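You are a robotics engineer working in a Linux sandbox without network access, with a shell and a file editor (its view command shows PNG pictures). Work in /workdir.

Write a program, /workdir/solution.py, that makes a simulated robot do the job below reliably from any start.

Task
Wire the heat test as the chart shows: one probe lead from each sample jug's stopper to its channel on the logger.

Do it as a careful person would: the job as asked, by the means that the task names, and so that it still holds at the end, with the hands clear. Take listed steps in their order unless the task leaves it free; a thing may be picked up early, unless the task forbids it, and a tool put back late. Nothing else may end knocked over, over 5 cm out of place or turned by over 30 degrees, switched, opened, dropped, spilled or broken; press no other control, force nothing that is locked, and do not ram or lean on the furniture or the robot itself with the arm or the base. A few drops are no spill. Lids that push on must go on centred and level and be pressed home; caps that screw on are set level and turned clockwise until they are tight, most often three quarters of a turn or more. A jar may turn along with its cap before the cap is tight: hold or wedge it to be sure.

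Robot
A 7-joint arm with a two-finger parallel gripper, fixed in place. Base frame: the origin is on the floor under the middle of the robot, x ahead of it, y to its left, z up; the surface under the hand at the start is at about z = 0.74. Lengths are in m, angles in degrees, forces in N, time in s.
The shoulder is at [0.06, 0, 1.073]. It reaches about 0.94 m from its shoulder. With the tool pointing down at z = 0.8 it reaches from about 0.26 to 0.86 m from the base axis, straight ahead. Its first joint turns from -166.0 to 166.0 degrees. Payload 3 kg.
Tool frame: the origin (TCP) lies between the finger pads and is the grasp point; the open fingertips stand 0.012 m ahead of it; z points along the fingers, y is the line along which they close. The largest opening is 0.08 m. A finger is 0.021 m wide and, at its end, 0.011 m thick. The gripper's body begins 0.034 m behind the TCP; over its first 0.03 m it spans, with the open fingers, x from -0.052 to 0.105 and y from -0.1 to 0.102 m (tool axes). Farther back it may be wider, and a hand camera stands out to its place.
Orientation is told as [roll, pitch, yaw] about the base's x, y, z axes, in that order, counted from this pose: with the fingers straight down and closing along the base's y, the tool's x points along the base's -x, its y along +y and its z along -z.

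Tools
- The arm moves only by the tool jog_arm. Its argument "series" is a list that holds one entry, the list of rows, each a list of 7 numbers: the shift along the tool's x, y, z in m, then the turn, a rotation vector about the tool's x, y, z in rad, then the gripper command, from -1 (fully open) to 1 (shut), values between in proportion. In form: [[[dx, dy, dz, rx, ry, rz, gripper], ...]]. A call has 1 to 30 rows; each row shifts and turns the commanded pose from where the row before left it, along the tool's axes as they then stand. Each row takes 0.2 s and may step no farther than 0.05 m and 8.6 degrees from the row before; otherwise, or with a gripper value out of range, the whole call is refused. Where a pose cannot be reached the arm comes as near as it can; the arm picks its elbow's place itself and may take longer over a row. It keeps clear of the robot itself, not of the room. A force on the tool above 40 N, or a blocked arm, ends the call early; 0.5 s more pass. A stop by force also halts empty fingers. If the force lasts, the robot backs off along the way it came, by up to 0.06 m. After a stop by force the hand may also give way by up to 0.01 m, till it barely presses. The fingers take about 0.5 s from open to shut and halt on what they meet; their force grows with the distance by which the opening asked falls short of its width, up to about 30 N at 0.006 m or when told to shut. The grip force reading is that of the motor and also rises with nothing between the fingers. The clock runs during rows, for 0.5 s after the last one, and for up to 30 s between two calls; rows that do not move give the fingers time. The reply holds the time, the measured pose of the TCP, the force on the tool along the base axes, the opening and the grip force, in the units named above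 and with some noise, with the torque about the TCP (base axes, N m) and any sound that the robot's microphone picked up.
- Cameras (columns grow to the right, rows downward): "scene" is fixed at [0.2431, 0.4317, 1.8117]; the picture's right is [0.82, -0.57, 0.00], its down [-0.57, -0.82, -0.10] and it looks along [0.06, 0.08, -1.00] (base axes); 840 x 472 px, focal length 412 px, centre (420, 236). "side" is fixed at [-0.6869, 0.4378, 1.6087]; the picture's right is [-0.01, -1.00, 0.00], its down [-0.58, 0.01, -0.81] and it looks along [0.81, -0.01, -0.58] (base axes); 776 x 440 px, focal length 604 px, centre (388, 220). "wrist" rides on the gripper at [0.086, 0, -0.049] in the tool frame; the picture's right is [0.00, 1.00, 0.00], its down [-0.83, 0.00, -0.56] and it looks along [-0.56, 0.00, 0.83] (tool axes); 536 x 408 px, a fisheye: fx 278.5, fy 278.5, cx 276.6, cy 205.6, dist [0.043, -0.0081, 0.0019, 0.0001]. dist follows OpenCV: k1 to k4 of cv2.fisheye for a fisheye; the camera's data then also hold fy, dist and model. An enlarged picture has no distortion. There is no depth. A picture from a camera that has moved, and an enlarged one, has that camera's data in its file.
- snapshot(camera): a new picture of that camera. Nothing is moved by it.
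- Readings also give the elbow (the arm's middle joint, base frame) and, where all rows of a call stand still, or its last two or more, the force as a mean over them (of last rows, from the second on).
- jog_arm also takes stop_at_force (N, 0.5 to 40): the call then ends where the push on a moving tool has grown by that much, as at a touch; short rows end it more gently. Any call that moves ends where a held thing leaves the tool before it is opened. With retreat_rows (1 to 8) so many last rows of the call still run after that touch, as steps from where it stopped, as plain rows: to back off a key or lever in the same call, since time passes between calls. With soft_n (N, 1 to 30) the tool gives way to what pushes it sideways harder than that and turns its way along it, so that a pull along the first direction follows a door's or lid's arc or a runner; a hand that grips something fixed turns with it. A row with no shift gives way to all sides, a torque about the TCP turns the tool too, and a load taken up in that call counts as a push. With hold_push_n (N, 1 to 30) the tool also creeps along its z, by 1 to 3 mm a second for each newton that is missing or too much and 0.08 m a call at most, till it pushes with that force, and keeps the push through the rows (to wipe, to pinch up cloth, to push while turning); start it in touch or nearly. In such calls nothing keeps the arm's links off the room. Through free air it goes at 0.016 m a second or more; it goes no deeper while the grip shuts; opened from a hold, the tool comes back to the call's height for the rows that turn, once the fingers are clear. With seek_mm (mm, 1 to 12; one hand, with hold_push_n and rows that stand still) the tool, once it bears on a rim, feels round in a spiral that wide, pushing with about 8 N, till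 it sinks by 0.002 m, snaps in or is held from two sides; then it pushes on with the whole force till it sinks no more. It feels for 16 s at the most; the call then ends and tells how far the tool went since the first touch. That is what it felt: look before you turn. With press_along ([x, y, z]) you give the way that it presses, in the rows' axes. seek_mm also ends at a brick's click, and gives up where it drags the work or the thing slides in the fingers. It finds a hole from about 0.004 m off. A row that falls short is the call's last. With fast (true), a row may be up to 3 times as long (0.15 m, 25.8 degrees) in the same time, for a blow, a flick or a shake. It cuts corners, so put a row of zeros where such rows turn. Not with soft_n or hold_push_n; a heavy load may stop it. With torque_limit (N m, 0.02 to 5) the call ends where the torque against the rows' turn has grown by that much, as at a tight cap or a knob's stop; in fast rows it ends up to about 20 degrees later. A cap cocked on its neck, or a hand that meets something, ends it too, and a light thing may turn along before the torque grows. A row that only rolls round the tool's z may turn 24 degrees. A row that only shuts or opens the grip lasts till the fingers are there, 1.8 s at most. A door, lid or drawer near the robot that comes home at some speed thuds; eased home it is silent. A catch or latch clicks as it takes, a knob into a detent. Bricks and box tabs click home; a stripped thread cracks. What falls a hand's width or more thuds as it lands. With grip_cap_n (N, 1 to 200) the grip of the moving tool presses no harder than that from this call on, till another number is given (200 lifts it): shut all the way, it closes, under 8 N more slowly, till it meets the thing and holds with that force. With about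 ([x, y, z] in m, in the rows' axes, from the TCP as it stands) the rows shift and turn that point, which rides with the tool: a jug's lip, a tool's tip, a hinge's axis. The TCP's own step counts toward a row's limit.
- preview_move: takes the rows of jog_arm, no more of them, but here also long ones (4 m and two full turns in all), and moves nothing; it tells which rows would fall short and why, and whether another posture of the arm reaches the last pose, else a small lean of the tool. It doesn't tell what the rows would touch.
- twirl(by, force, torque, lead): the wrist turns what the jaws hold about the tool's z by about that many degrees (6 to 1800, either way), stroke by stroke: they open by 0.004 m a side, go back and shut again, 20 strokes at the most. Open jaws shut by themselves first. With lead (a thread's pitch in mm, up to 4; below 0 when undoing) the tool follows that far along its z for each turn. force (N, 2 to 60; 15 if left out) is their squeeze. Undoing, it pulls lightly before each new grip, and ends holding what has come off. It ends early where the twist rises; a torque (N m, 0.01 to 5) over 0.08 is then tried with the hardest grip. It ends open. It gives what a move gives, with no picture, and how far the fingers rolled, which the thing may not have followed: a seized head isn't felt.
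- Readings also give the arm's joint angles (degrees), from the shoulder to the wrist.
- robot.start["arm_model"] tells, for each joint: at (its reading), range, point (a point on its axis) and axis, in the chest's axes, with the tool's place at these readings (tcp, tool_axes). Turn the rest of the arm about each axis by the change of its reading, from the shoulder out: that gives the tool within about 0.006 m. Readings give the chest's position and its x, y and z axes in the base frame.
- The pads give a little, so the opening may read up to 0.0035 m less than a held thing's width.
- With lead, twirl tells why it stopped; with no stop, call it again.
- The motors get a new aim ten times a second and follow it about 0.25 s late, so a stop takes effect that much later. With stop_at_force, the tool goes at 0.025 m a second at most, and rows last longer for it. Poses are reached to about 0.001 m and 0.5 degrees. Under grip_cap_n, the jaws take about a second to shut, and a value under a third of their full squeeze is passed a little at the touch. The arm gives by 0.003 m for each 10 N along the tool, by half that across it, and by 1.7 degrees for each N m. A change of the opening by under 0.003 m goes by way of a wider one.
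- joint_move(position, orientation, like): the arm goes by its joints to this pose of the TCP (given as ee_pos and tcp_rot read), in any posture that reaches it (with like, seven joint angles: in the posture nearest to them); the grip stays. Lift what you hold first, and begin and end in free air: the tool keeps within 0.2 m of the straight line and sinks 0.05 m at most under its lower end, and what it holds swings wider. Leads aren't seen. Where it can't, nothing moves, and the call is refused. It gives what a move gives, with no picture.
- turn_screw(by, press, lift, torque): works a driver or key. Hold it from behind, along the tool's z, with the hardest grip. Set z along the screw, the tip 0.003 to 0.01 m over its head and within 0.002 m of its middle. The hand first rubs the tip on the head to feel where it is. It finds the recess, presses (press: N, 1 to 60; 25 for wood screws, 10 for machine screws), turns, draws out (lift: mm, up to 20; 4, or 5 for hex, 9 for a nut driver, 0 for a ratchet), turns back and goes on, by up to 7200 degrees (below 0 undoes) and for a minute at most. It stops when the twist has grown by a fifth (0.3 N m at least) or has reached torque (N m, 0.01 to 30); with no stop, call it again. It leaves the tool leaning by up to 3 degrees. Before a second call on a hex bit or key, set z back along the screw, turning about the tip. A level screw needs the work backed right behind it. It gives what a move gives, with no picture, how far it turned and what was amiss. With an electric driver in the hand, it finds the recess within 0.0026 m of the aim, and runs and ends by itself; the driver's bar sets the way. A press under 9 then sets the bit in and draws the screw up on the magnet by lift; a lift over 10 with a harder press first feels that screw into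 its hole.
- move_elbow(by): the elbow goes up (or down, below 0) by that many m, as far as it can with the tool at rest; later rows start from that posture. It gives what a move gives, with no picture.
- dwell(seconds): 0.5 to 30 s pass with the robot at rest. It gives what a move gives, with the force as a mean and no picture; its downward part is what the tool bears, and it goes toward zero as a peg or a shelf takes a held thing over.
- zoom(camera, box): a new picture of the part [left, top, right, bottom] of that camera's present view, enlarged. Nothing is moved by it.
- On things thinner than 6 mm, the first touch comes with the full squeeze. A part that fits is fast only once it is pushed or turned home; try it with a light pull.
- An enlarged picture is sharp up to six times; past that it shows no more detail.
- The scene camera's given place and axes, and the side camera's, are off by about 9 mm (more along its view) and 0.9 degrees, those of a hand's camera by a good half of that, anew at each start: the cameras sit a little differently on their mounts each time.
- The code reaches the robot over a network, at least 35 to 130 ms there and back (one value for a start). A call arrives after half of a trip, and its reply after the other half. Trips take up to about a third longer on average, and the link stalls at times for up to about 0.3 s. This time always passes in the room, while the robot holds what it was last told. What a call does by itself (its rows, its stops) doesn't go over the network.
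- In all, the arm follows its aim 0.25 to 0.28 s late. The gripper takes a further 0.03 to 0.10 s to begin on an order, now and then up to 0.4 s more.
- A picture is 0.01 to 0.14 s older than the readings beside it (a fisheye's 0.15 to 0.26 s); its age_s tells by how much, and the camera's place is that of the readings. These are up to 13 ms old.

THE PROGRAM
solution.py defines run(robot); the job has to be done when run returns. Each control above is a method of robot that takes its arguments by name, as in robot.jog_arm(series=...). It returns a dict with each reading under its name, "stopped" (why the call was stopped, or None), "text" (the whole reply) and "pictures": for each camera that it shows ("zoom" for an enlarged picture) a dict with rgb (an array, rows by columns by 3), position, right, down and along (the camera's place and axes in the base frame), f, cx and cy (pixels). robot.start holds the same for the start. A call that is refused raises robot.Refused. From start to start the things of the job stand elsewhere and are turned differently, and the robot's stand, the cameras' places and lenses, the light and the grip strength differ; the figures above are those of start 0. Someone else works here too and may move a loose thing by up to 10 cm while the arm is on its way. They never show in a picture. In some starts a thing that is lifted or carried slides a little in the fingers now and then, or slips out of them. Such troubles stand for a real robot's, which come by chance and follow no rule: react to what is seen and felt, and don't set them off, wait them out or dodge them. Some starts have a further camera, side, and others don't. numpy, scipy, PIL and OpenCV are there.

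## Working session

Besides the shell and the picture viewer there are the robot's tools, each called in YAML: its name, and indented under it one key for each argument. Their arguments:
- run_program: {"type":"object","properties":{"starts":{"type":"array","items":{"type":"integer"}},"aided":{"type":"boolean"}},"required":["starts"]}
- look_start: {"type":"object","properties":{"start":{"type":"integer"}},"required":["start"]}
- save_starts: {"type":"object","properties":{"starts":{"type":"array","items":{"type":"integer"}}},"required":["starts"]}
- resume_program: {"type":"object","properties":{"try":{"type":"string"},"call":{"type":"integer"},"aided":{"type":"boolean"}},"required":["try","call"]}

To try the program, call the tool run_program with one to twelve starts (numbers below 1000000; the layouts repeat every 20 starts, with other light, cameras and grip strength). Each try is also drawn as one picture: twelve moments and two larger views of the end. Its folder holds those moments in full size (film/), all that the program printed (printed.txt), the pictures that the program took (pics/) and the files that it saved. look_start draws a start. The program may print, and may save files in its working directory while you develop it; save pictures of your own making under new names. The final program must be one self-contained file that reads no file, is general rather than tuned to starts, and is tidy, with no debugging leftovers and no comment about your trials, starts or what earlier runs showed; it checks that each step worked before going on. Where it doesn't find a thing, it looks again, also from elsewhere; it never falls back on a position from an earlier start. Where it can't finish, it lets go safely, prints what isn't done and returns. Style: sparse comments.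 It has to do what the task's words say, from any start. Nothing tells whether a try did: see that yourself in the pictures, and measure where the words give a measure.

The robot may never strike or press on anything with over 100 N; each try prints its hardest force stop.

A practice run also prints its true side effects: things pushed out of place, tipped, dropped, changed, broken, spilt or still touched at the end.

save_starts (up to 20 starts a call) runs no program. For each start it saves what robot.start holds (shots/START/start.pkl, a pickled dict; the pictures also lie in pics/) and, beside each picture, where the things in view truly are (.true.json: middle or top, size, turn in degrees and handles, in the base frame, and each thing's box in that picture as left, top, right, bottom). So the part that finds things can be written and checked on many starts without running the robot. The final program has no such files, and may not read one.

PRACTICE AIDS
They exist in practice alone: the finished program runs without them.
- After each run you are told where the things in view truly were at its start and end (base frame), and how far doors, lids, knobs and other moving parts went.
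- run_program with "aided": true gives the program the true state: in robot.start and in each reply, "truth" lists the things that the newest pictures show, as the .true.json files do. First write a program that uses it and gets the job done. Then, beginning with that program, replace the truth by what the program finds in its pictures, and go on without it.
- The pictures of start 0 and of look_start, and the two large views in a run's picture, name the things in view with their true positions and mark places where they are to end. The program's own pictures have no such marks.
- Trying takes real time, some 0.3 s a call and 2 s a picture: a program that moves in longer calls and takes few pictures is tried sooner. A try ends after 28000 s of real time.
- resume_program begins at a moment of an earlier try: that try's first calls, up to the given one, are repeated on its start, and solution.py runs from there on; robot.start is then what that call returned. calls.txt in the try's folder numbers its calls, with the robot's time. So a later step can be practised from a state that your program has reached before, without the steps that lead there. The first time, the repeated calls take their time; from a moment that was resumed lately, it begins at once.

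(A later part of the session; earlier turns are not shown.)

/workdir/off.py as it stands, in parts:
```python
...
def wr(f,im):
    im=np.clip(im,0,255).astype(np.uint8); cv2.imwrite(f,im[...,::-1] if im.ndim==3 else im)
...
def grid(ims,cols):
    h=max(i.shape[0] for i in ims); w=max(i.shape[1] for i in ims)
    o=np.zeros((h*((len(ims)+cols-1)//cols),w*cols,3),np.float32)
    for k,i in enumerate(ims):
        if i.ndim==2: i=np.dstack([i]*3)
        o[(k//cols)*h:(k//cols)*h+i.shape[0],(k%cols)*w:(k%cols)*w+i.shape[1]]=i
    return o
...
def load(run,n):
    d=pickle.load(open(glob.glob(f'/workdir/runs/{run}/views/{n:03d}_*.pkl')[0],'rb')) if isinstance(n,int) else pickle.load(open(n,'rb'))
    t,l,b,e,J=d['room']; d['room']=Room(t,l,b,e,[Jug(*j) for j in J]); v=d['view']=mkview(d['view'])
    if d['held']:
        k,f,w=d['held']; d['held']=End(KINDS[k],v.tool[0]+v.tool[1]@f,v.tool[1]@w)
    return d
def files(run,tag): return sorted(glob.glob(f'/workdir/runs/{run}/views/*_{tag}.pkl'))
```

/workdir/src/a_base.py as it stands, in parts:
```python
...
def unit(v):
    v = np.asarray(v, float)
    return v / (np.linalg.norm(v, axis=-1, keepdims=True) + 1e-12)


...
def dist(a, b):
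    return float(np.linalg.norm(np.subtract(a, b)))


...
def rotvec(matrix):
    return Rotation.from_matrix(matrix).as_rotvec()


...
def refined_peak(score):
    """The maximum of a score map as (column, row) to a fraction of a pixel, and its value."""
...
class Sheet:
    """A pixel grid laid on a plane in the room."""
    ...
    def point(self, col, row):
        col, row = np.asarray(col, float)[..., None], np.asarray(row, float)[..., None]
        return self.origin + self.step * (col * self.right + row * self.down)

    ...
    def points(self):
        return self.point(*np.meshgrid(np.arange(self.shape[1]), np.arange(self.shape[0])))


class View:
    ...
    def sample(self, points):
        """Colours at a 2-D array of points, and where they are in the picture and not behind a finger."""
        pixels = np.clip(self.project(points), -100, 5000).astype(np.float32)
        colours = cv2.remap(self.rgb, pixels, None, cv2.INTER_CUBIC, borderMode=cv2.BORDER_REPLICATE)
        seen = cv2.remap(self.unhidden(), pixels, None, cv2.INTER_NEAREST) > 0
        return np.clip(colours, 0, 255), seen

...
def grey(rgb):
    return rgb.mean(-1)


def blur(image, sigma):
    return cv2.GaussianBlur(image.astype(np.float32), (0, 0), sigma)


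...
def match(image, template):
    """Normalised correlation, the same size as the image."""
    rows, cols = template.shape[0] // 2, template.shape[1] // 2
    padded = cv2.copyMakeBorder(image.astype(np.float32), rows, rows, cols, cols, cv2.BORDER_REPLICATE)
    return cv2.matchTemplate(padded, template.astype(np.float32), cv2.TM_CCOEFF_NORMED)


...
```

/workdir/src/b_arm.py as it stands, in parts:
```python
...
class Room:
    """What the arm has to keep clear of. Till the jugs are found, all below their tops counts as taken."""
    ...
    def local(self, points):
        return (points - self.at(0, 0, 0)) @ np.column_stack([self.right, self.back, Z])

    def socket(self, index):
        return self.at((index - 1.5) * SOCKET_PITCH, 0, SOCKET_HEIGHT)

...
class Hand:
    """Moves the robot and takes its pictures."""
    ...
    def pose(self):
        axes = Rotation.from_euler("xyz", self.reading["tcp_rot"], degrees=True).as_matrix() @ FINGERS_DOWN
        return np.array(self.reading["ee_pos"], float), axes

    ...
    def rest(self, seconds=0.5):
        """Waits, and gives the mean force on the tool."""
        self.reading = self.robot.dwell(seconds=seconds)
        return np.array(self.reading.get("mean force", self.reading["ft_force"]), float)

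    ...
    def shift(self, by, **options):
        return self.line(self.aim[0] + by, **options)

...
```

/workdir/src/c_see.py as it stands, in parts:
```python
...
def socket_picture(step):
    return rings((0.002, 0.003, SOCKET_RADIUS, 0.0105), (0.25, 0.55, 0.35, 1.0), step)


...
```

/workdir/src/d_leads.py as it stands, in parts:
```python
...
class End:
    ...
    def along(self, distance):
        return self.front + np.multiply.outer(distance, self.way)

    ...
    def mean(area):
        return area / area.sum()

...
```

View /workdir/v/a.png

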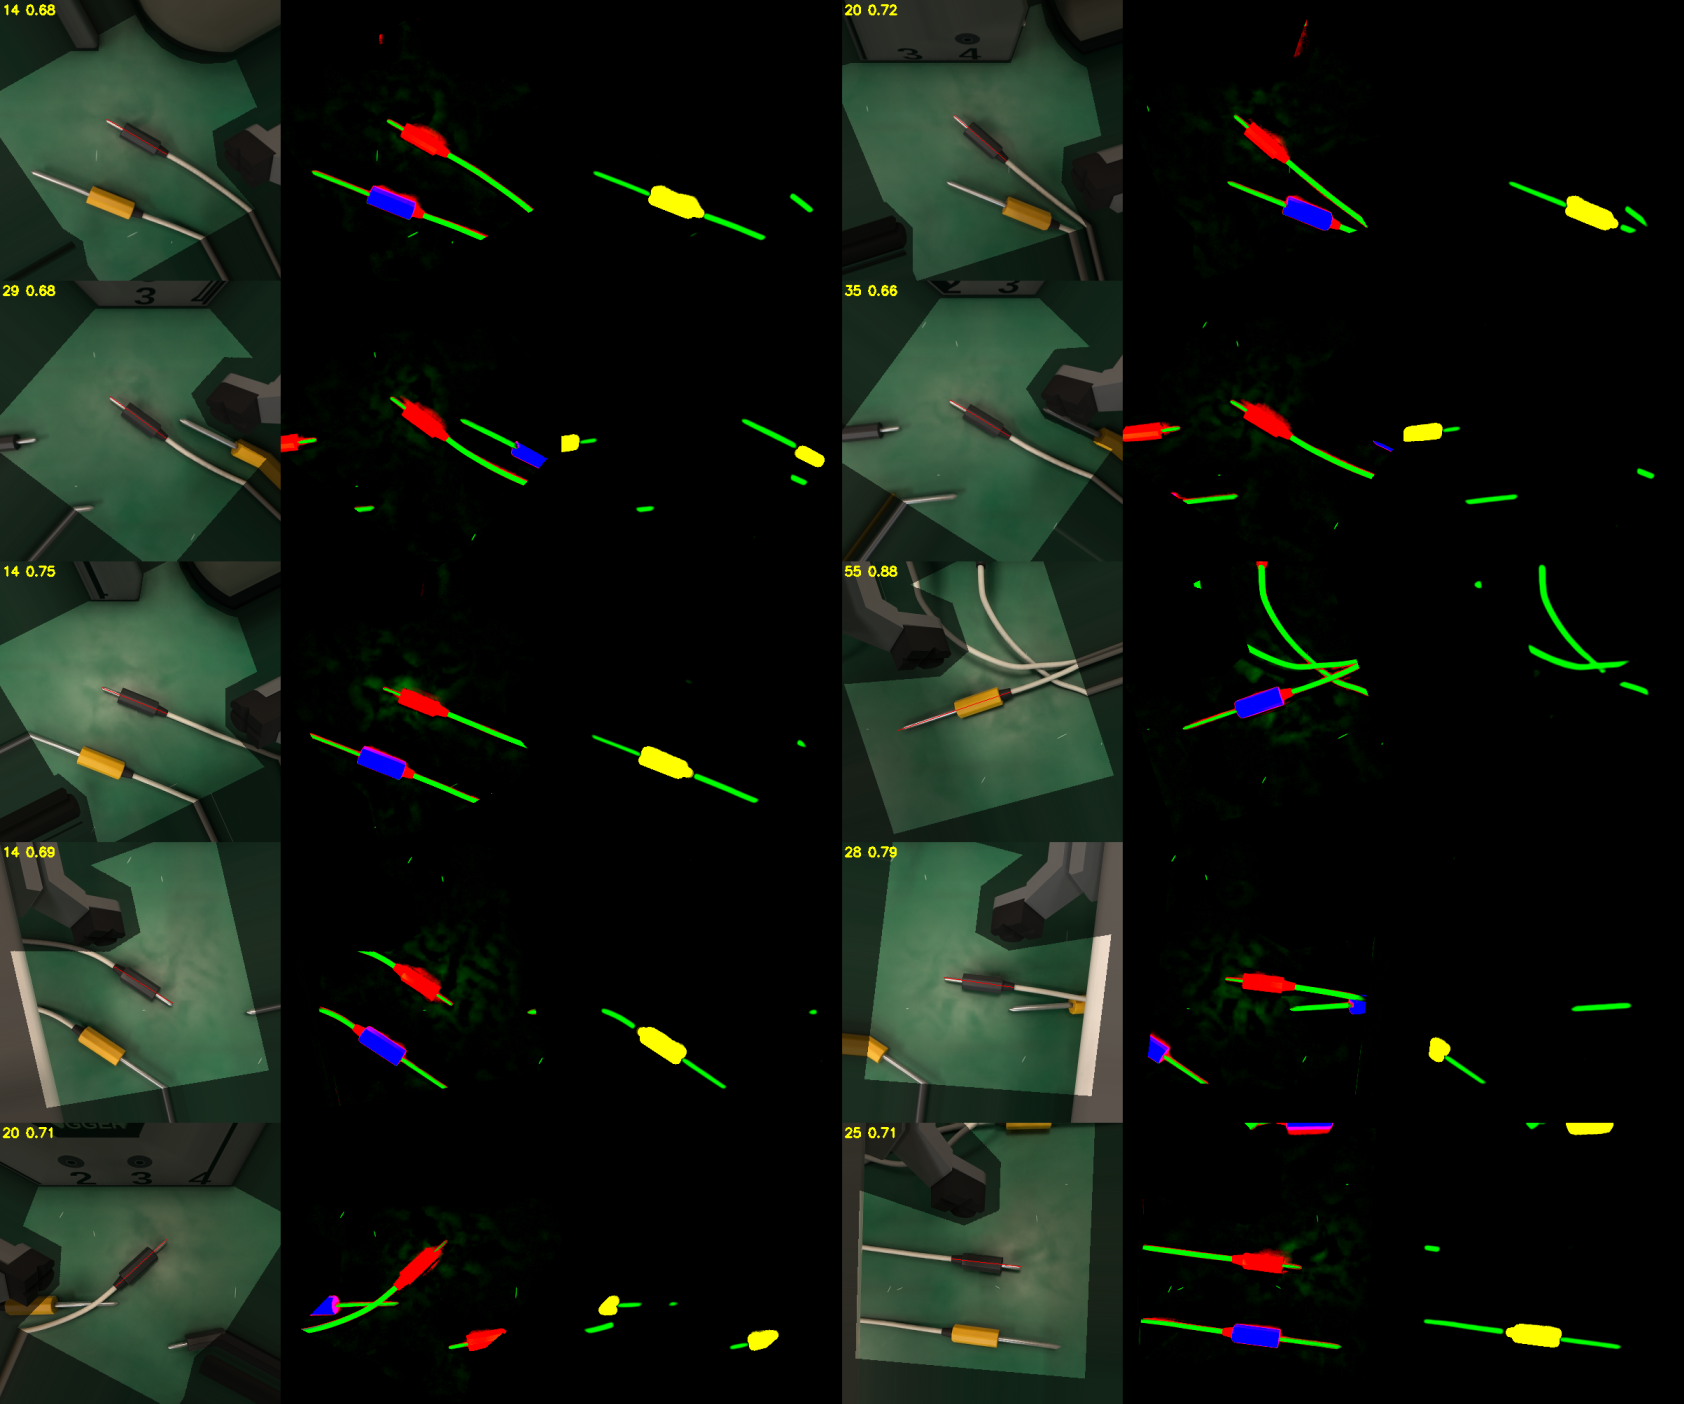

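```bash
cd /workdir; cat > src/e_inhand.py <<'E'


# ---------------------------------------------------------------- seeing an end in the fingers or in its hole

class Strip:
    """The picture along an end's supposed axis; distances count from the front of its body."""

    def __init__(self, view, end, step=0.0001):
        self.end, self.step = end, step
        self.sideways = unit(np.cross(end.front - view.place, end.way))
        self.upward = np.cross(self.sideways, end.way)
        self.foot, self.range = (view.place - end.front) @ np.column_stack([end.way, self.upward])
        sheet = Sheet(end.front, self.sideways, end.way, 0.02, 0.15, step)
        self.ahead, self.aside = ((np.arange(n) - n // 2) * step for n in sheet.shape)
        self.colours = blur(view.sample(sheet.points())[0], 1.8)

    def rise(self, layer, inner, outer):
        """How much a layer grows in a millimetre towards the tip, within a band on both sides of the axis."""
        band = (np.abs(self.aside) >= inner) & (np.abs(self.aside) < outer)
        return ndimage.gaussian_filter1d(layer[:, band].mean(1), 1.5, order=1) * 0.001 / self.step

    def peak(self, profile, centre, slack):
        place, value = refined_peak(np.where(np.abs(self.ahead - centre) < slack, profile, -9)[None])
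        return self.ahead[0] + place[0] * self.step, value

    def appears(self, ahead, up):
        return self.foot + (ahead - self.foot) * self.range / (self.range - up)

    def body_marks(self, slack):
        """Where the rear of the body or boot and the body's front appear, and how clear the fainter of them is."""
        kind = self.end.kind
        red, green, blue = np.moveaxis(np.log(self.colours + 14), -1, 0)
        if kind is PROBE:
            front, rear = self.rise(blue - red, 0, 0.0012), self.rise(red, 0, 0.0012)
            length = -self.appears(-kind.body, kind.radius)
        else:
            front, rear = self.rise(green, 0, 0.0044), self.rise(-red, 0, 0.0012)
            length = -self.appears(-kind.body - kind.boot, 0.0025)
        support = np.roll(ndimage.maximum_filter1d(rear, int(0.006 / self.step)), int(length / self.step))
        front, sharp = self.peak(front, self.peak(np.minimum(front, 1.5) + 0.7 * support, 0, slack)[0], 0.001)
        rear, clear = self.peak(rear, front - length, 0.004)
        return rear, front, sharp, clear

    def tip_mark(self, front):
        """Where a probe's point appears before a light ground, along and across, and how clearly."""
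        ahead, aside = np.mgrid[-45:46, -30:31] * self.step
        shape = blur((ahead < 0) & (np.abs(aside) < np.minimum(0.0005 - 0.45 * ahead, self.end.kind.pin_radius)), 1)
        slopes = np.gradient(np.log(grey(self.colours) + 14))
        steepness = np.hypot(*slopes) + 0.015
        score = sum(cv2.filter2D(slope / steepness, -1, -normal) for slope, normal in zip(slopes, np.gradient(shape)))
        near = (np.abs(self.ahead - front - self.end.kind.pin) < 0.007)[:, None] & (np.abs(self.aside) < 0.005)
        (col, row), value = refined_peak(np.where(near, score, 0))
        return self.ahead[0] + row * self.step, self.aside[0] + col * self.step, value / np.hypot(*np.gradient(shape)).sum()


def held_end(view, guess, over_stopper=False):
    """How an end sits in the fingers, or None where it can't be made out.

    A probe's slant shows in how its point is foreshortened, where that stands against the stopper.
    """
    kind, strip = guess.kind, Strip(view, guess)
    rear, front, sharp, clear = strip.body_marks(0.016)
    tip, aside, plain = strip.tip_mark(front) if over_stopper else (0, 0, 0)
    print("   marks", kind.name, (np.array([rear, front, tip, aside]) * 1000).round(2), np.round([sharp, clear, plain], 2))
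    if sharp < 0.3:
        return None
    if plain < 0.4:
        return End(kind, guess.along(front), guess.way)
    parts, pivot = np.array([-kind.body, 0, kind.pin]), front - kind.grip

    def misses(x):
        ahead, up, pitch = x
        radii = np.array([kind.radius, kind.pin_radius if strip.foot + pitch * strip.range > ahead else kind.radius, 0])
        outline = strip.appears(ahead + parts * np.cos(pitch) - radii * np.sin(pitch), up + parts * np.sin(pitch) + radii)
        return np.r_[(outline - [rear, front, tip]) * [clear > 0.8, 1, 1] / 0.0002, (up + (pivot - ahead) * pitch) / 0.0007, pitch / 0.15]

    fit = least_squares(misses, [front, 0, 0], x_scale=[0.001, 0.001, 0.03])
    ahead, up, pitch = fit.x
    print("   fit", (fit.x * [1000, 1000, 57.3]).round(1), round(fit.cost, 1), fit.fun.round(1))
    return End(kind, guess.along(ahead) + up * strip.upward + aside * strip.sideways,
               unit(guess.way + np.tan(pitch) * strip.upward))
E
cat > t6.py <<'E'
from off import *
import sys
for run in sys.argv[1:]:
  for f in files(run,'inspect'):
    d=load(run,f); v,e=d['view'],d['held']
    print(run[9:],f.split('/')[-1][:3],end=''); t=time.time()
    r=held_end(v,e,e.way[2]<-.7)
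    if r is None: print('none')
E
python t6.py 015_start0 015_start2 015_start7 015_start3 | sed -E 's/ +/ /g'
```

```text
0 015 marks plug [-32.95 4.01 0. 0. ] [1.32 1.84 0. ]
0 016 marks plug [-36.82 0.07 0. 0. ] [1.21 1.75 0. ]
0 023 marks plug [-39.62 -1.02 0. 0. ] [1.54 1.74 0. ]
0 024 marks plug [-37.87 0.69 0. 0. ] [1.43 1.71 0. ]
0 028 marks plug [-36.7 0.58 0. 0. ] [0.72 1.86 0. ]
0 029 marks plug [-34.71 1.33 0. 0. ] [0.64 1.4 0. ]
0 033 marks plug [-36.28 1.19 0. 0. ] [0.64 1.89 0. ]
0 034 marks plug [-37.02 -0.48 0. 0. ] [0.91 1.52 0. ]
0 038 marks probe [-34.61 -0.64 0. 0. ] [1.95 2.14 0. ]
0 040 marks probe [-33.41 -0.09 47.46 0.27] [1.41 1.91 0.81]
 fit [0.6 1. 6.3] 2.7 [-1.1 0.8 0.2 -1.7 0.7]
0 044 marks probe [-34.06 0.58 0. 0. ] [1.81 2.15 0. ]
0 046 marks probe [-34.58 -0.57 45.43 1.13] [1.61 2.5 0.42]
 fit [-0.2 0.1 2.2] 0.8 [-0.6 0.5 0.1 -0.9 0.3]
0 062 marks probe [-34.52 -0.18 0. 0. ] [1.94 2.34 0. ]
0 064 marks probe [-33.6 0.55 44.07 0.61] [1.7 2.68 0.81]
 fit [ 0.6 -1.8 -3.2] 1.3 [-0.8 0.8 0.1 -1.1 -0.4]
0 074 marks probe [-25.49 9.7 0. 0. ] [1.94 2.23 0. ]
0 076 marks probe [-35.66 -0.85 45.82 1.29] [1.77 2.56 0.84]
 fit [-0.9 1.7 2.7] 1.4 [ 0.8 -0.8 -0.1 1.2 0.3]
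2 039 marks plug [-36.39 1.14 0. 0. ] [0.66 1.6 0. ]
2 040 marks plug [-36.99 0.45 0. 0. ] [0.87 1.41 0. ]
2 044 marks plug [-29.21 7.21 0. 0. ] [0.78 1.42 0. ]
2 045 marks plug [-36.9 -0.34 0. 0. ] [0.72 1.37 0. ]
2 049 marks plug [-37.48 -0.66 0. 0. ] [0.64 1.48 0. ]
2 050 marks plug [-37.81 -0.88 0. 0. ] [0.68 1.27 0. ]
2 057 marks plug [-37.96 -0.39 0. 0. ] [0.55 1.57 0. ]
2 058 marks plug [-36.78 0.62 0. 0. ] [0.79 1.19 0. ]
2 062 marks probe [-35.38 -1.13 0. 0. ] [1.24 2.06 0. ]
2 064 marks probe [-34.47 -0.4 45.91 0.12] [1.48 1.79 0.36]
2 068 marks probe [-35.2 -0.48 0. 0. ] [1.51 2.03 0. ]
2 070 marks probe [-34.34 -0.24 46.4 0.12] [1.41 1.69 0.47]
 fit [0.3 0.8 3.7] 0.5 [-0.4 0.4 0.1 -0.7 0.4]
2 074 marks probe [-34.2 0.25 0. 0. ] [1.55 1.93 0. ]
2 076 marks probe [-35.42 -1.23 45.41 -0.29] [1.36 1.79 0.79]
 fit [-0.7 0.9 3.5] 0.3 [-0.3 0.3 0.1 -0.5 0.4]
2 083 marks probe [-35.26 -0.72 0. 0. ] [1.67 2.06 0. ]
2 085 marks probe [-33.8 0.27 46.63 0.04] [1.5 1.76 0.76]
 fit [0.7 0.5 3.1] 0.7 [-0.5 0.5 0.1 -0.8 0.4]
7 015 marks plug [-28.25 8.17 0. 0. ] [1.42 1.91 0. ]
7 016 marks plug [-36.39 0.02 0. 0. ] [1.32 1.83 0. ]
7 032 marks plug [-36.09 1.05 0. 0. ] [1.35 1.78 0. ]
7 033 marks plug [-37.05 -0. 0. 0. ] [1.37 1.53 0. ]
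7 037 marks plug [-36.44 0.45 0. 0. ] [1.24 1.59 0. ]
7 038 marks plug [-36.93 -0.08 0. 0. ] [1.22 1.7 0. ]
3 021 marks plug [-36.08 1.98 0. 0. ] [1.69 1.79 0. ]
3 022 marks plug [-37.74 0.3 0. 0. ] [1.43 1.78 0. ]
3 026 marks plug [-35.25 1.77 0. 0. ] [0.65 1.94 0. ]
3 027 marks plug [-36.58 -0.45 0. 0. ] [0.73 1.76 0. ]
```

```bash
cd /workdir; python - <<'E'
p='src/e_inhand.py'; s=open(p).read()
s=s.replace("np.mgrid[-45:46, -30:31]","np.mgrid[-25:26, -25:26]")
open(p,'w').write(s)
E
cat > t11.py <<'E'
from off import *
import sys
ims=[]
for run in sys.argv[1:]:
  for f in files(run,'inspect'):
    d=load(run,f); v,e=d['view'],d['held']
    if e.way[2]>-.7: continue
    S=Strip(v,e); r,fr,_,_=S.body_marks(.016); t,a,p=S.tip_mark(fr)
    row=int(round((t-S.ahead[0])/S.step)); im=cv2.resize(S.colours[row-70:row+60,50:-50],None,fx=2,fy=2)
    c=((a-S.aside[0])/S.step-50)*2
    cv2.polylines(im,[np.array([[c-40,140-67],[c-10,140],[c+10,140],[c+40,140-67]],np.int32)],False,(255,0,0),1)
    cv2.putText(im,'%s %.2f %.1f'%(f.split('/')[-1][:3],p,(t-fr)*1000),(2,12),0,.45,(255,0,0),1); ims.append(im)
wr('v/a.png',grid(ims,8))
E
python t11.py 015_start0 015_start2
```

```text
(no output)
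```

View /workdir/v/a.png

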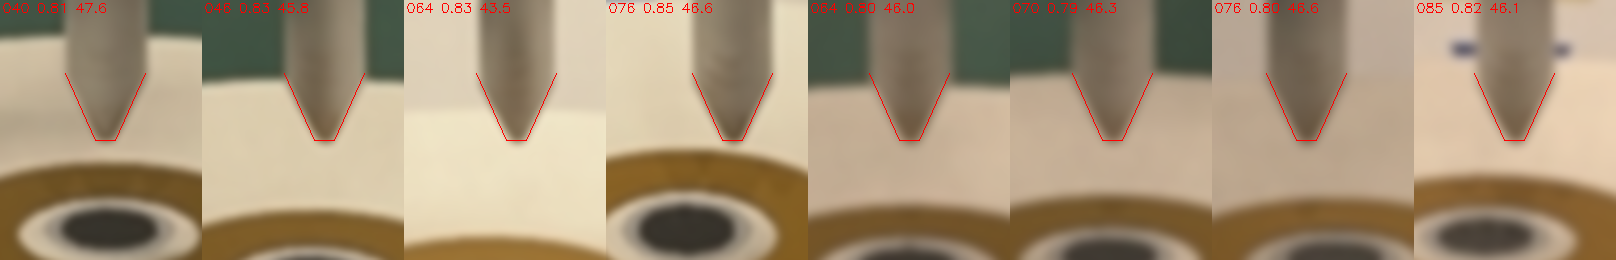

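```bash
cd /workdir; head -c 600 runs/015_start3/calls.txt; echo; awk '$0 ~ /2[2-6][0-9]\.[0-9] s|2[2-6][0-9]\.[0-9]/' runs/015_start3/calls.txt | cut -c1-150 | head -70; cat exp_head.py; cat runs/016_start2/solution.py | tail -30
```

```text
1 1.0 s jog_arm
2 2.9 s joint_move
3 4.7 s joint_move
4 5.7 s dwell
5 5.8 s zoom
6 8.0 s joint_move
7 9.1 s dwell
8 9.1 s snapshot
9 10.9 s joint_move
10 12.4 s joint_move
11 13.5 s dwell
12 13.5 s zoom
13 15.3 s joint_move
14 16.8 s joint_move
15 17.8 s dwell
16 17.9 s zoom
17 19.8 s joint_move
18 21.3 s joint_move
19 22.4 s dwell
20 22.4 s zoom
21 24.5 s joint_move
22 25.5 s dwell
23 25.6 s zoom
24 27.6 s joint_move
25 28.6 s dwell
26 28.7 s zoom
27 31.1 s joint_move
28 32.7 s joint_move
29 33.7 s dwell
30 33.9 s zoom
31 36.5 s joint_move
32 38.2 s joint_move
33 39.3 s dwell
34 39.3 s zoom
3
167 220.7 s jog_arm
168 221.7 s dwell
169 222.4 s jog_arm
170 223.5 s dwell
171 224.3 s jog_arm
172 225.3 s dwell
173 226.1 s jog_arm
174 227.1 s dwell
175 229.7 s jog_arm
176 230.5 s jog_arm
177 231.2 s jog_arm
178 232.3 s dwell
179 233.0 s jog_arm
180 234.1 s dwell
181 234.8 s jog_arm
182 235.9 s dwell
183 236.7 s jog_arm
184 237.7 s dwell
185 240.3 s jog_arm
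186 241.2 s jog_arm
187 244.1 s jog_arm
188 246.6 s jog_arm
189 248.6 s jog_arm
190 252.0 s jog_arm
191 253.3 s jog_arm
192 254.9 s joint_move
193 256.3 s joint_move
194 257.8 s joint_move
195 259.2 s joint_move
196 260.7 s joint_move
197 261.7 s joint_move
198 262.7 s dwell
199 262.8 s snapshot
200 264.7 s joint_move
201 265.8 s dwell
202 265.8 s snapshot


def setup(robot):
    import os, pickle, re
    np.set_printoptions(precision=4,suppress=True,linewidth=160)
    s=int(re.search(r'start(\d+)',os.getcwd()).group(1))
    d=pickle.load(open(f'/workdir/runs/{"012" if s<10 else "013"}_start{s}/survey.pkl','rb'))
    (t,l,b,e,J),E,a=pickle.load(open('/workdir/ends.pkl','rb'))[s]
    room=Room(t,l,b,e,[Jug(h) for h in J]); hand=Hand(robot,room); hand.mount=d['mount']
    ends=[End(PLUG if n=='plug' else PROBE,f,w) for n,f,w in E]
    return s,room,hand,ends
def shot(hand,name,target=None,r=None):
    v=hand.picture(target,r); cv2.imwrite(name+'.png',v.rgb.astype(np.uint8)[...,::-1]); return v
import numpy as np
from scipy.spatial.transform import Rotation
def run(robot):
    r=robot.start
    def show(r): print({k:r.get(k) for k in ('time','ee_pos','tcp_rot','ft_force','moment','joint angles','stopped','heard')})
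    show(r)
    R=Rotation.from_euler('xyz',r['tcp_rot'],degrees=True).as_matrix()@np.diag([-1.,1,-1])
    g=1-0.038/0.04
    d=R.T@[0,0,-1.]
    r=robot.jog_arm(series=[[[*(d*0.0025),0,0,0,g]]*6],stop_at_force=4); show(r)
    r=robot.jog_arm(series=[[[*(d*0.005/6),0,0,0,g]]*6],stop_at_force=3); print(r['text'])
```

```bash
cd /workdir; cat > exp2.py <<'E'


def run(robot):
    import pickle, glob, os, re
    np.set_printoptions(precision=2,suppress=True,linewidth=160)
    s=int(re.search(r'start(\d+)',os.getcwd()).group(1))
    t,l,b,e,J=pickle.load(open(glob.glob(f'/workdir/runs/015_start{s}/views/022_*.pkl')[0],'rb'))['room']
    room=Room(t,l,b,e,[Jug(*j) for j in J]); hand=Hand(robot,room); hand.opening=0.0
    A=np.column_stack([room.right,room.back,Z]); ax0=hand.pose()[1]
    def show(tag):
        r=hand.reading
        print(tag,room.local(hand.pose()[0])*1000,np.degrees(rotvec(hand.pose()[1]@ax0.T))@A,np.array(r['ft_force'])@A,np.array(r['moment'])@A*100,r.get('heard'),r['stopped'])
    show('start'); hand.rest(1); show('rest'); print([k for k in hand.reading if k!='pictures']); print(hand.reading['text'])
    for k in range(2):
        hand.aim=hand.pose()
        hand.shift(0.010*room.back,step=0.001,stop_at_force=18,soft_n=1.5); show('soft'); print(hand.reading['text'][:400])
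        hand.rest(1); show('rest')
E
cat src/[ab]_*.py exp2.py > solution.py; python -c "import solution"; grep -n "" runs/015_start0/calls.txt | awk '$2>222 && $2<240' | cut -d: -f2
```

```text
177 223.3 s jog_arm
178 224.3 s jog_arm
179 226.8 s jog_arm
180 229.2 s jog_arm
181 231.2 s jog_arm
182 234.6 s jog_arm
183 236.0 s jog_arm
184 237.8 s joint_move
185 239.6 s joint_move
```

resume_program:
  try: "015_start3"
  call: 187

```text
start 3: the program ran to its end; ended at 253 s after 6 calls; force stops 0; side effects: none; picture: runs/017_start3/film.png
truly, at the start (base frame, m): probe lead middle [0.022, 0.595, 0.742]; temperature probe middle [0.125, 0.419, 0.746], turned -144.0 degrees; jack plug middle [0.156, 0.464, 0.746], turned 68.0 degrees; probe lead middle [0.137, 0.665, 0.742]; temperature probe middle [0.263, 0.503, 0.746], turned -136.0 degrees; jack plug middle [0.287, 0.553, 0.746], turned 76.0 degrees; probe lead middle [0.521, 0.17, 0.742]; temperature probe middle [0.34, 0.266, 0.746], turned -127.0 degrees; jack plug middle [0.384, 0.298, 0.746], turned -133.0 degrees; probe lead middle [0.458, 0.289, 0.742]; temperature probe middle [0.275, 0.381, 0.746], turned -126.0 degrees; jack plug middle [0.318, 0.414, 0.746], turned -131.0 degrees; sample jug middle [0.271, 0.71, 0.862], turned -135.0 degrees; sample jug middle [0.165, 0.816, 0.862], turned -135.0 degrees
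truly, at the end (base frame, m): probe lead middle [0.022, 0.595, 0.742]; temperature probe middle [0.125, 0.419, 0.746], turned -144.0 degrees; jack plug middle [0.156, 0.464, 0.746], turned 68.0 degrees; probe lead middle [0.147, 0.65, 0.742]; temperature probe middle [0.263, 0.504, 0.746], turned -141.0 degrees; jack plug middle [0.321, 0.552, 0.746], turned -106.0 degrees; probe lead middle [0.521, 0.17, 0.742]; temperature probe middle [0.34, 0.266, 0.746], turned -127.0 degrees; jack plug middle [0.384, 0.298, 0.746], turned -133.0 degrees; probe lead middle [0.458, 0.289, 0.742]; temperature probe middle [0.275, 0.381, 0.746], turned -126.0 degrees; jack plug middle [0.318, 0.414, 0.746], turned -131.0 degrees; sample jug middle [0.271, 0.71, 0.862], turned -135.0 degrees; sample jug middle [0.526, 0.455, 0.862], turned -135.0 degrees; sample jug middle [0.165, 0.816, 0.862], turned -135.0 degrees; sample jug middle [0.633, 0.333, 0.862], turned -139.0 degrees
start [-60.57 -15.21  50.75] [0. 0. 0.] [ 1.34 -1.49  1.1 ] [ 1.41 -0.   -1.  ] None stopped in row 8: the force on the tool changed by as much as was asked; the commanded pose now lies on the row's line, as far along as the tool got
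rest [-60.57 -15.21  50.75] [ 0.   -0.07  0.03] [-0.64 -2.61  0.2 ] [-2.12  0.71  4.  ] None None
['stopped', 'text', 'time', 'ee_pos', 'tcp_rot', 'ft_force', 'mean force', 'moment', 'grip_width', 'finger_force', 'joint angles', 'elbow', 'chest position', 'chest axes']
time: 244.9
ee_pos: [0.2995, 0.5688, 0.7904]
tcp_rot: [-0.3, 44.5, -134.7]
ft_force: [-2.3, -1.4, 0.2]
mean force: [-1.83, -1.24, 0.4]
moment: [-0.01, 0.02, 0.04]
grip_width: 0.0001
finger_force: 28.4
joint angles: [59.9, 35.7, 6.2, 115.2, -130.5, 21.3, -35.7]
elbow: [0.1748, 0.221, 1.281]
chest position: [-0.0001, 0.0, 1.073]
chest axes: [[1.0, 0.0, 0.0001], [0.0, 1.0, 0.0], [-0.0001, 0.0, 1.0]]
soft [-59.79 -15.14  51.85] [-0.4  -0.14  0.06] [ 0.06 -2.19  3.1 ] [ 3.52 -4.96 -2.  ] None stopped in row 11: the force on the tool changed by as much as was asked; the commanded pose now lies on the row's line, as far along as the tool got
time: 247.6
ee_pos: [0.3001, 0.5683, 0.7915]
tcp_rot: [-0.2, 44.1, -134.6]
ft_force: [-1.5, -1.6, 3.1]
moment: [-0.01, -0.06, -0.02]
grip_width: 0.0001
finger_force: 27.8
joint angles: [59.8, 35.6, 6.1, 115.1, -129.9, 20.7, -36.5]
elbow: [0.1784, 0.2229, 1.2833]
joints allow a turn about the tool's z of: [210.0, -230.0]
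chest position: [-0.0001, -0.0002, 1.073]
chest axes: [[1.0, 0.0, 0.0001], [0.
rest [-60.35 -15.    50.85] [-0.5  -0.07  0.23] [-0.14  0.   -1.  ] [0.   1.41 1.  ] None None
soft [-60.07 -15.28  51.65] [-1.1  -0.08  0.23] [ 0.63 -0.78  1.4 ] [-0.71 -0.71  0.  ] None stopped in row 10: the force on the tool changed by as much as was asked; the commanded pose now lies on the row's line, as far along as the tool got
time: 251.7
ee_pos: [0.2998, 0.5684, 0.7913]
tcp_rot: [-0.3, 43.4, -134.5]
ft_force: [-0.1, -1.0, 1.4]
moment: [-0.01, 0.0, 0.0]
grip_width: 0.0001
finger_force: 28.4
joint angles: [59.7, 35.7, 6.0, 114.8, -129.1, 19.9, -37.5]
elbow: [0.1763, 0.2204, 1.2836]
joints allow a turn about the tool's z of: [210.0, -230.0]
chest position: [-0.0001, -0.0001, 1.073]
chest axes: [[1.0, 0.0, 0.0001], [0.0, 1
rest [-60.28 -14.93  50.85] [-1.1  -0.08  0.33] [ 0.14 -0.42  0.  ] [2.13 2.12 1.  ] None None
```

```bash
cd /workdir; python - <<'E'
p='src/e_inhand.py'; s=open(p).read()
s=s.replace('''    def tip_mark(self, front):''','''    def plug_aside(self, front):
        """How far to the side a plug's body lies."""
        across = np.log(self.colours[(self.ahead < front - 0.0015) & (self.ahead > front - 0.005), :, 1] + 14).mean(0)
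        slope, half = np.gradient(across), int(0.0058 / self.step)
        left, right = np.argmax(-slope[:len(slope) // 2 - half // 2]), np.argmax(slope[::-1][:len(slope) // 2 - half // 2])
        plausible = abs(len(slope) - left - right - 2 * half) * self.step < 0.0012
        return (left - right) / 2 * self.step if plausible else 0.0

    def tip_mark(self, front):''')
s=s.replace('''        return End(kind, guess.along(front), guess.way)
''','''        return End(kind, guess.along(front) + (strip.plug_aside(front) if kind is PLUG else 0) * strip.sideways, guess.way)
''')
s+='''

def socket_aside(view, socket, room):
    """How far to the right of its expected place a socket appears, or None where it isn't there."""
    sheet = Sheet(socket, room.right, -Z, 0.04, 0.05, 0.00025)
    place, value = refined_peak(match(grey(view.sample(sheet.points())[0]), socket_picture(sheet.step)))
    print("   socket", ((room.local(sheet.point(*place)) - room.local(socket)) * 1000).round(1), round(value, 2))
    return (sheet.point(*place) - socket) @ room.right if value > 0.55 else None
'''
open(p,'w').write(s)
E
cat > t12.py <<'E'
from off import *
import sys
for run in sys.argv[1:]:
  for f in files(run,'inspect'):
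    d=load(run,f); v,e,room=d['view'],d['held'],d['room']
    if e.kind is not PLUG: continue
    print(run[9:],f.split('/')[-1][:3],end='')
    r=held_end(v,e); print('  aside',round((r.front-e.front)@np.cross(e.way,Z)*1000,2))
    i=min(range(4),key=lambda i:dist(room.socket(i),e.front))
    if dist(room.socket(i),e.front)<.03: socket_aside(v,room.socket(i),room)
E
python t12.py 015_start0 015_start2 015_start7 015_start3 | tr '\n' '~' | sed -E 's/~  / /g; s/marks plug [^~]{60}//g; s/ +/ /g' | tr '~' '\n' | cut -c1-130
```

```text
0 015 marks plug [-32.95 4.01 0. 0. ] [1.32 1.84 0. ] aside -0.9
0 016 socket [-0.5 0. -1.3] 0.95
0 023 marks plug [-39.62 -1.02 0. 0. ] [1.54 1.74 0. ] aside -0.45
0 024 ocket [-0.3 0. -1.4] 0.94
0 028 marks plug [-36.7 0.58 0. 0. ] [0.72 1.86 0. ] aside -0.1
0 029 ocket [-0.3 -0. -2.6] 0.94
0 033 marks plug [-36.28 1.19 0. 0. ] [0.64 1.89 0. ] aside -0.1
0 034 ocket [-0.4 0. -3. ] 0.94
2 039 marks plug [-36.39 1.14 0. 0. ] [0.66 1.6 0. ] aside 0.65
2 040 cket [1.4 0. 9.5] 0.89
2 044 marks plug [-29.21 7.21 0. 0. ] [0.78 1.42 0. ] aside 0.95
2 045 ocket [1.3 0. 4.4] 0.95
2 049 marks plug [-37.48 -0.66 0. 0. ] [0.64 1.48 0. ] aside 0.75
2 050 cket [ 1.4 -0. 8.4] 0.89
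2 057 marks plug [-37.96 -0.39 0. 0. ] [0.55 1.57 0. ] aside 0.3
2 058 ocket [ 1.4 0. 11.9] 0.86
7 015 marks plug [-28.25 8.17 0. 0. ] [1.42 1.91 0. ] aside 1.35
7 016 cket [ 0.8 -0. -1.4] 0.96
7 032 marks plug [-36.09 1.05 0. 0. ] [1.35 1.78 0. ] aside -0.4
7 033 cket [ 0.8 0. -1.8] 0.95
7 037 marks plug [-36.44 0.45 0. 0. ] [1.24 1.59 0. ] aside 1.4
7 038 ocket [ 0.6 -0. -1.6] 0.95
3 021 marks plug [-36.08 1.98 0. 0. ] [1.69 1.79 0. ] aside -0.0
3 022 socket [-0. 0. 3.] 0.95
3 026 marks plug [-35.25 1.77 0. 0. ] [0.65 1.94 0. ] aside 0.95
3 027 cket [-0. 0. 0.3] 0.95
```

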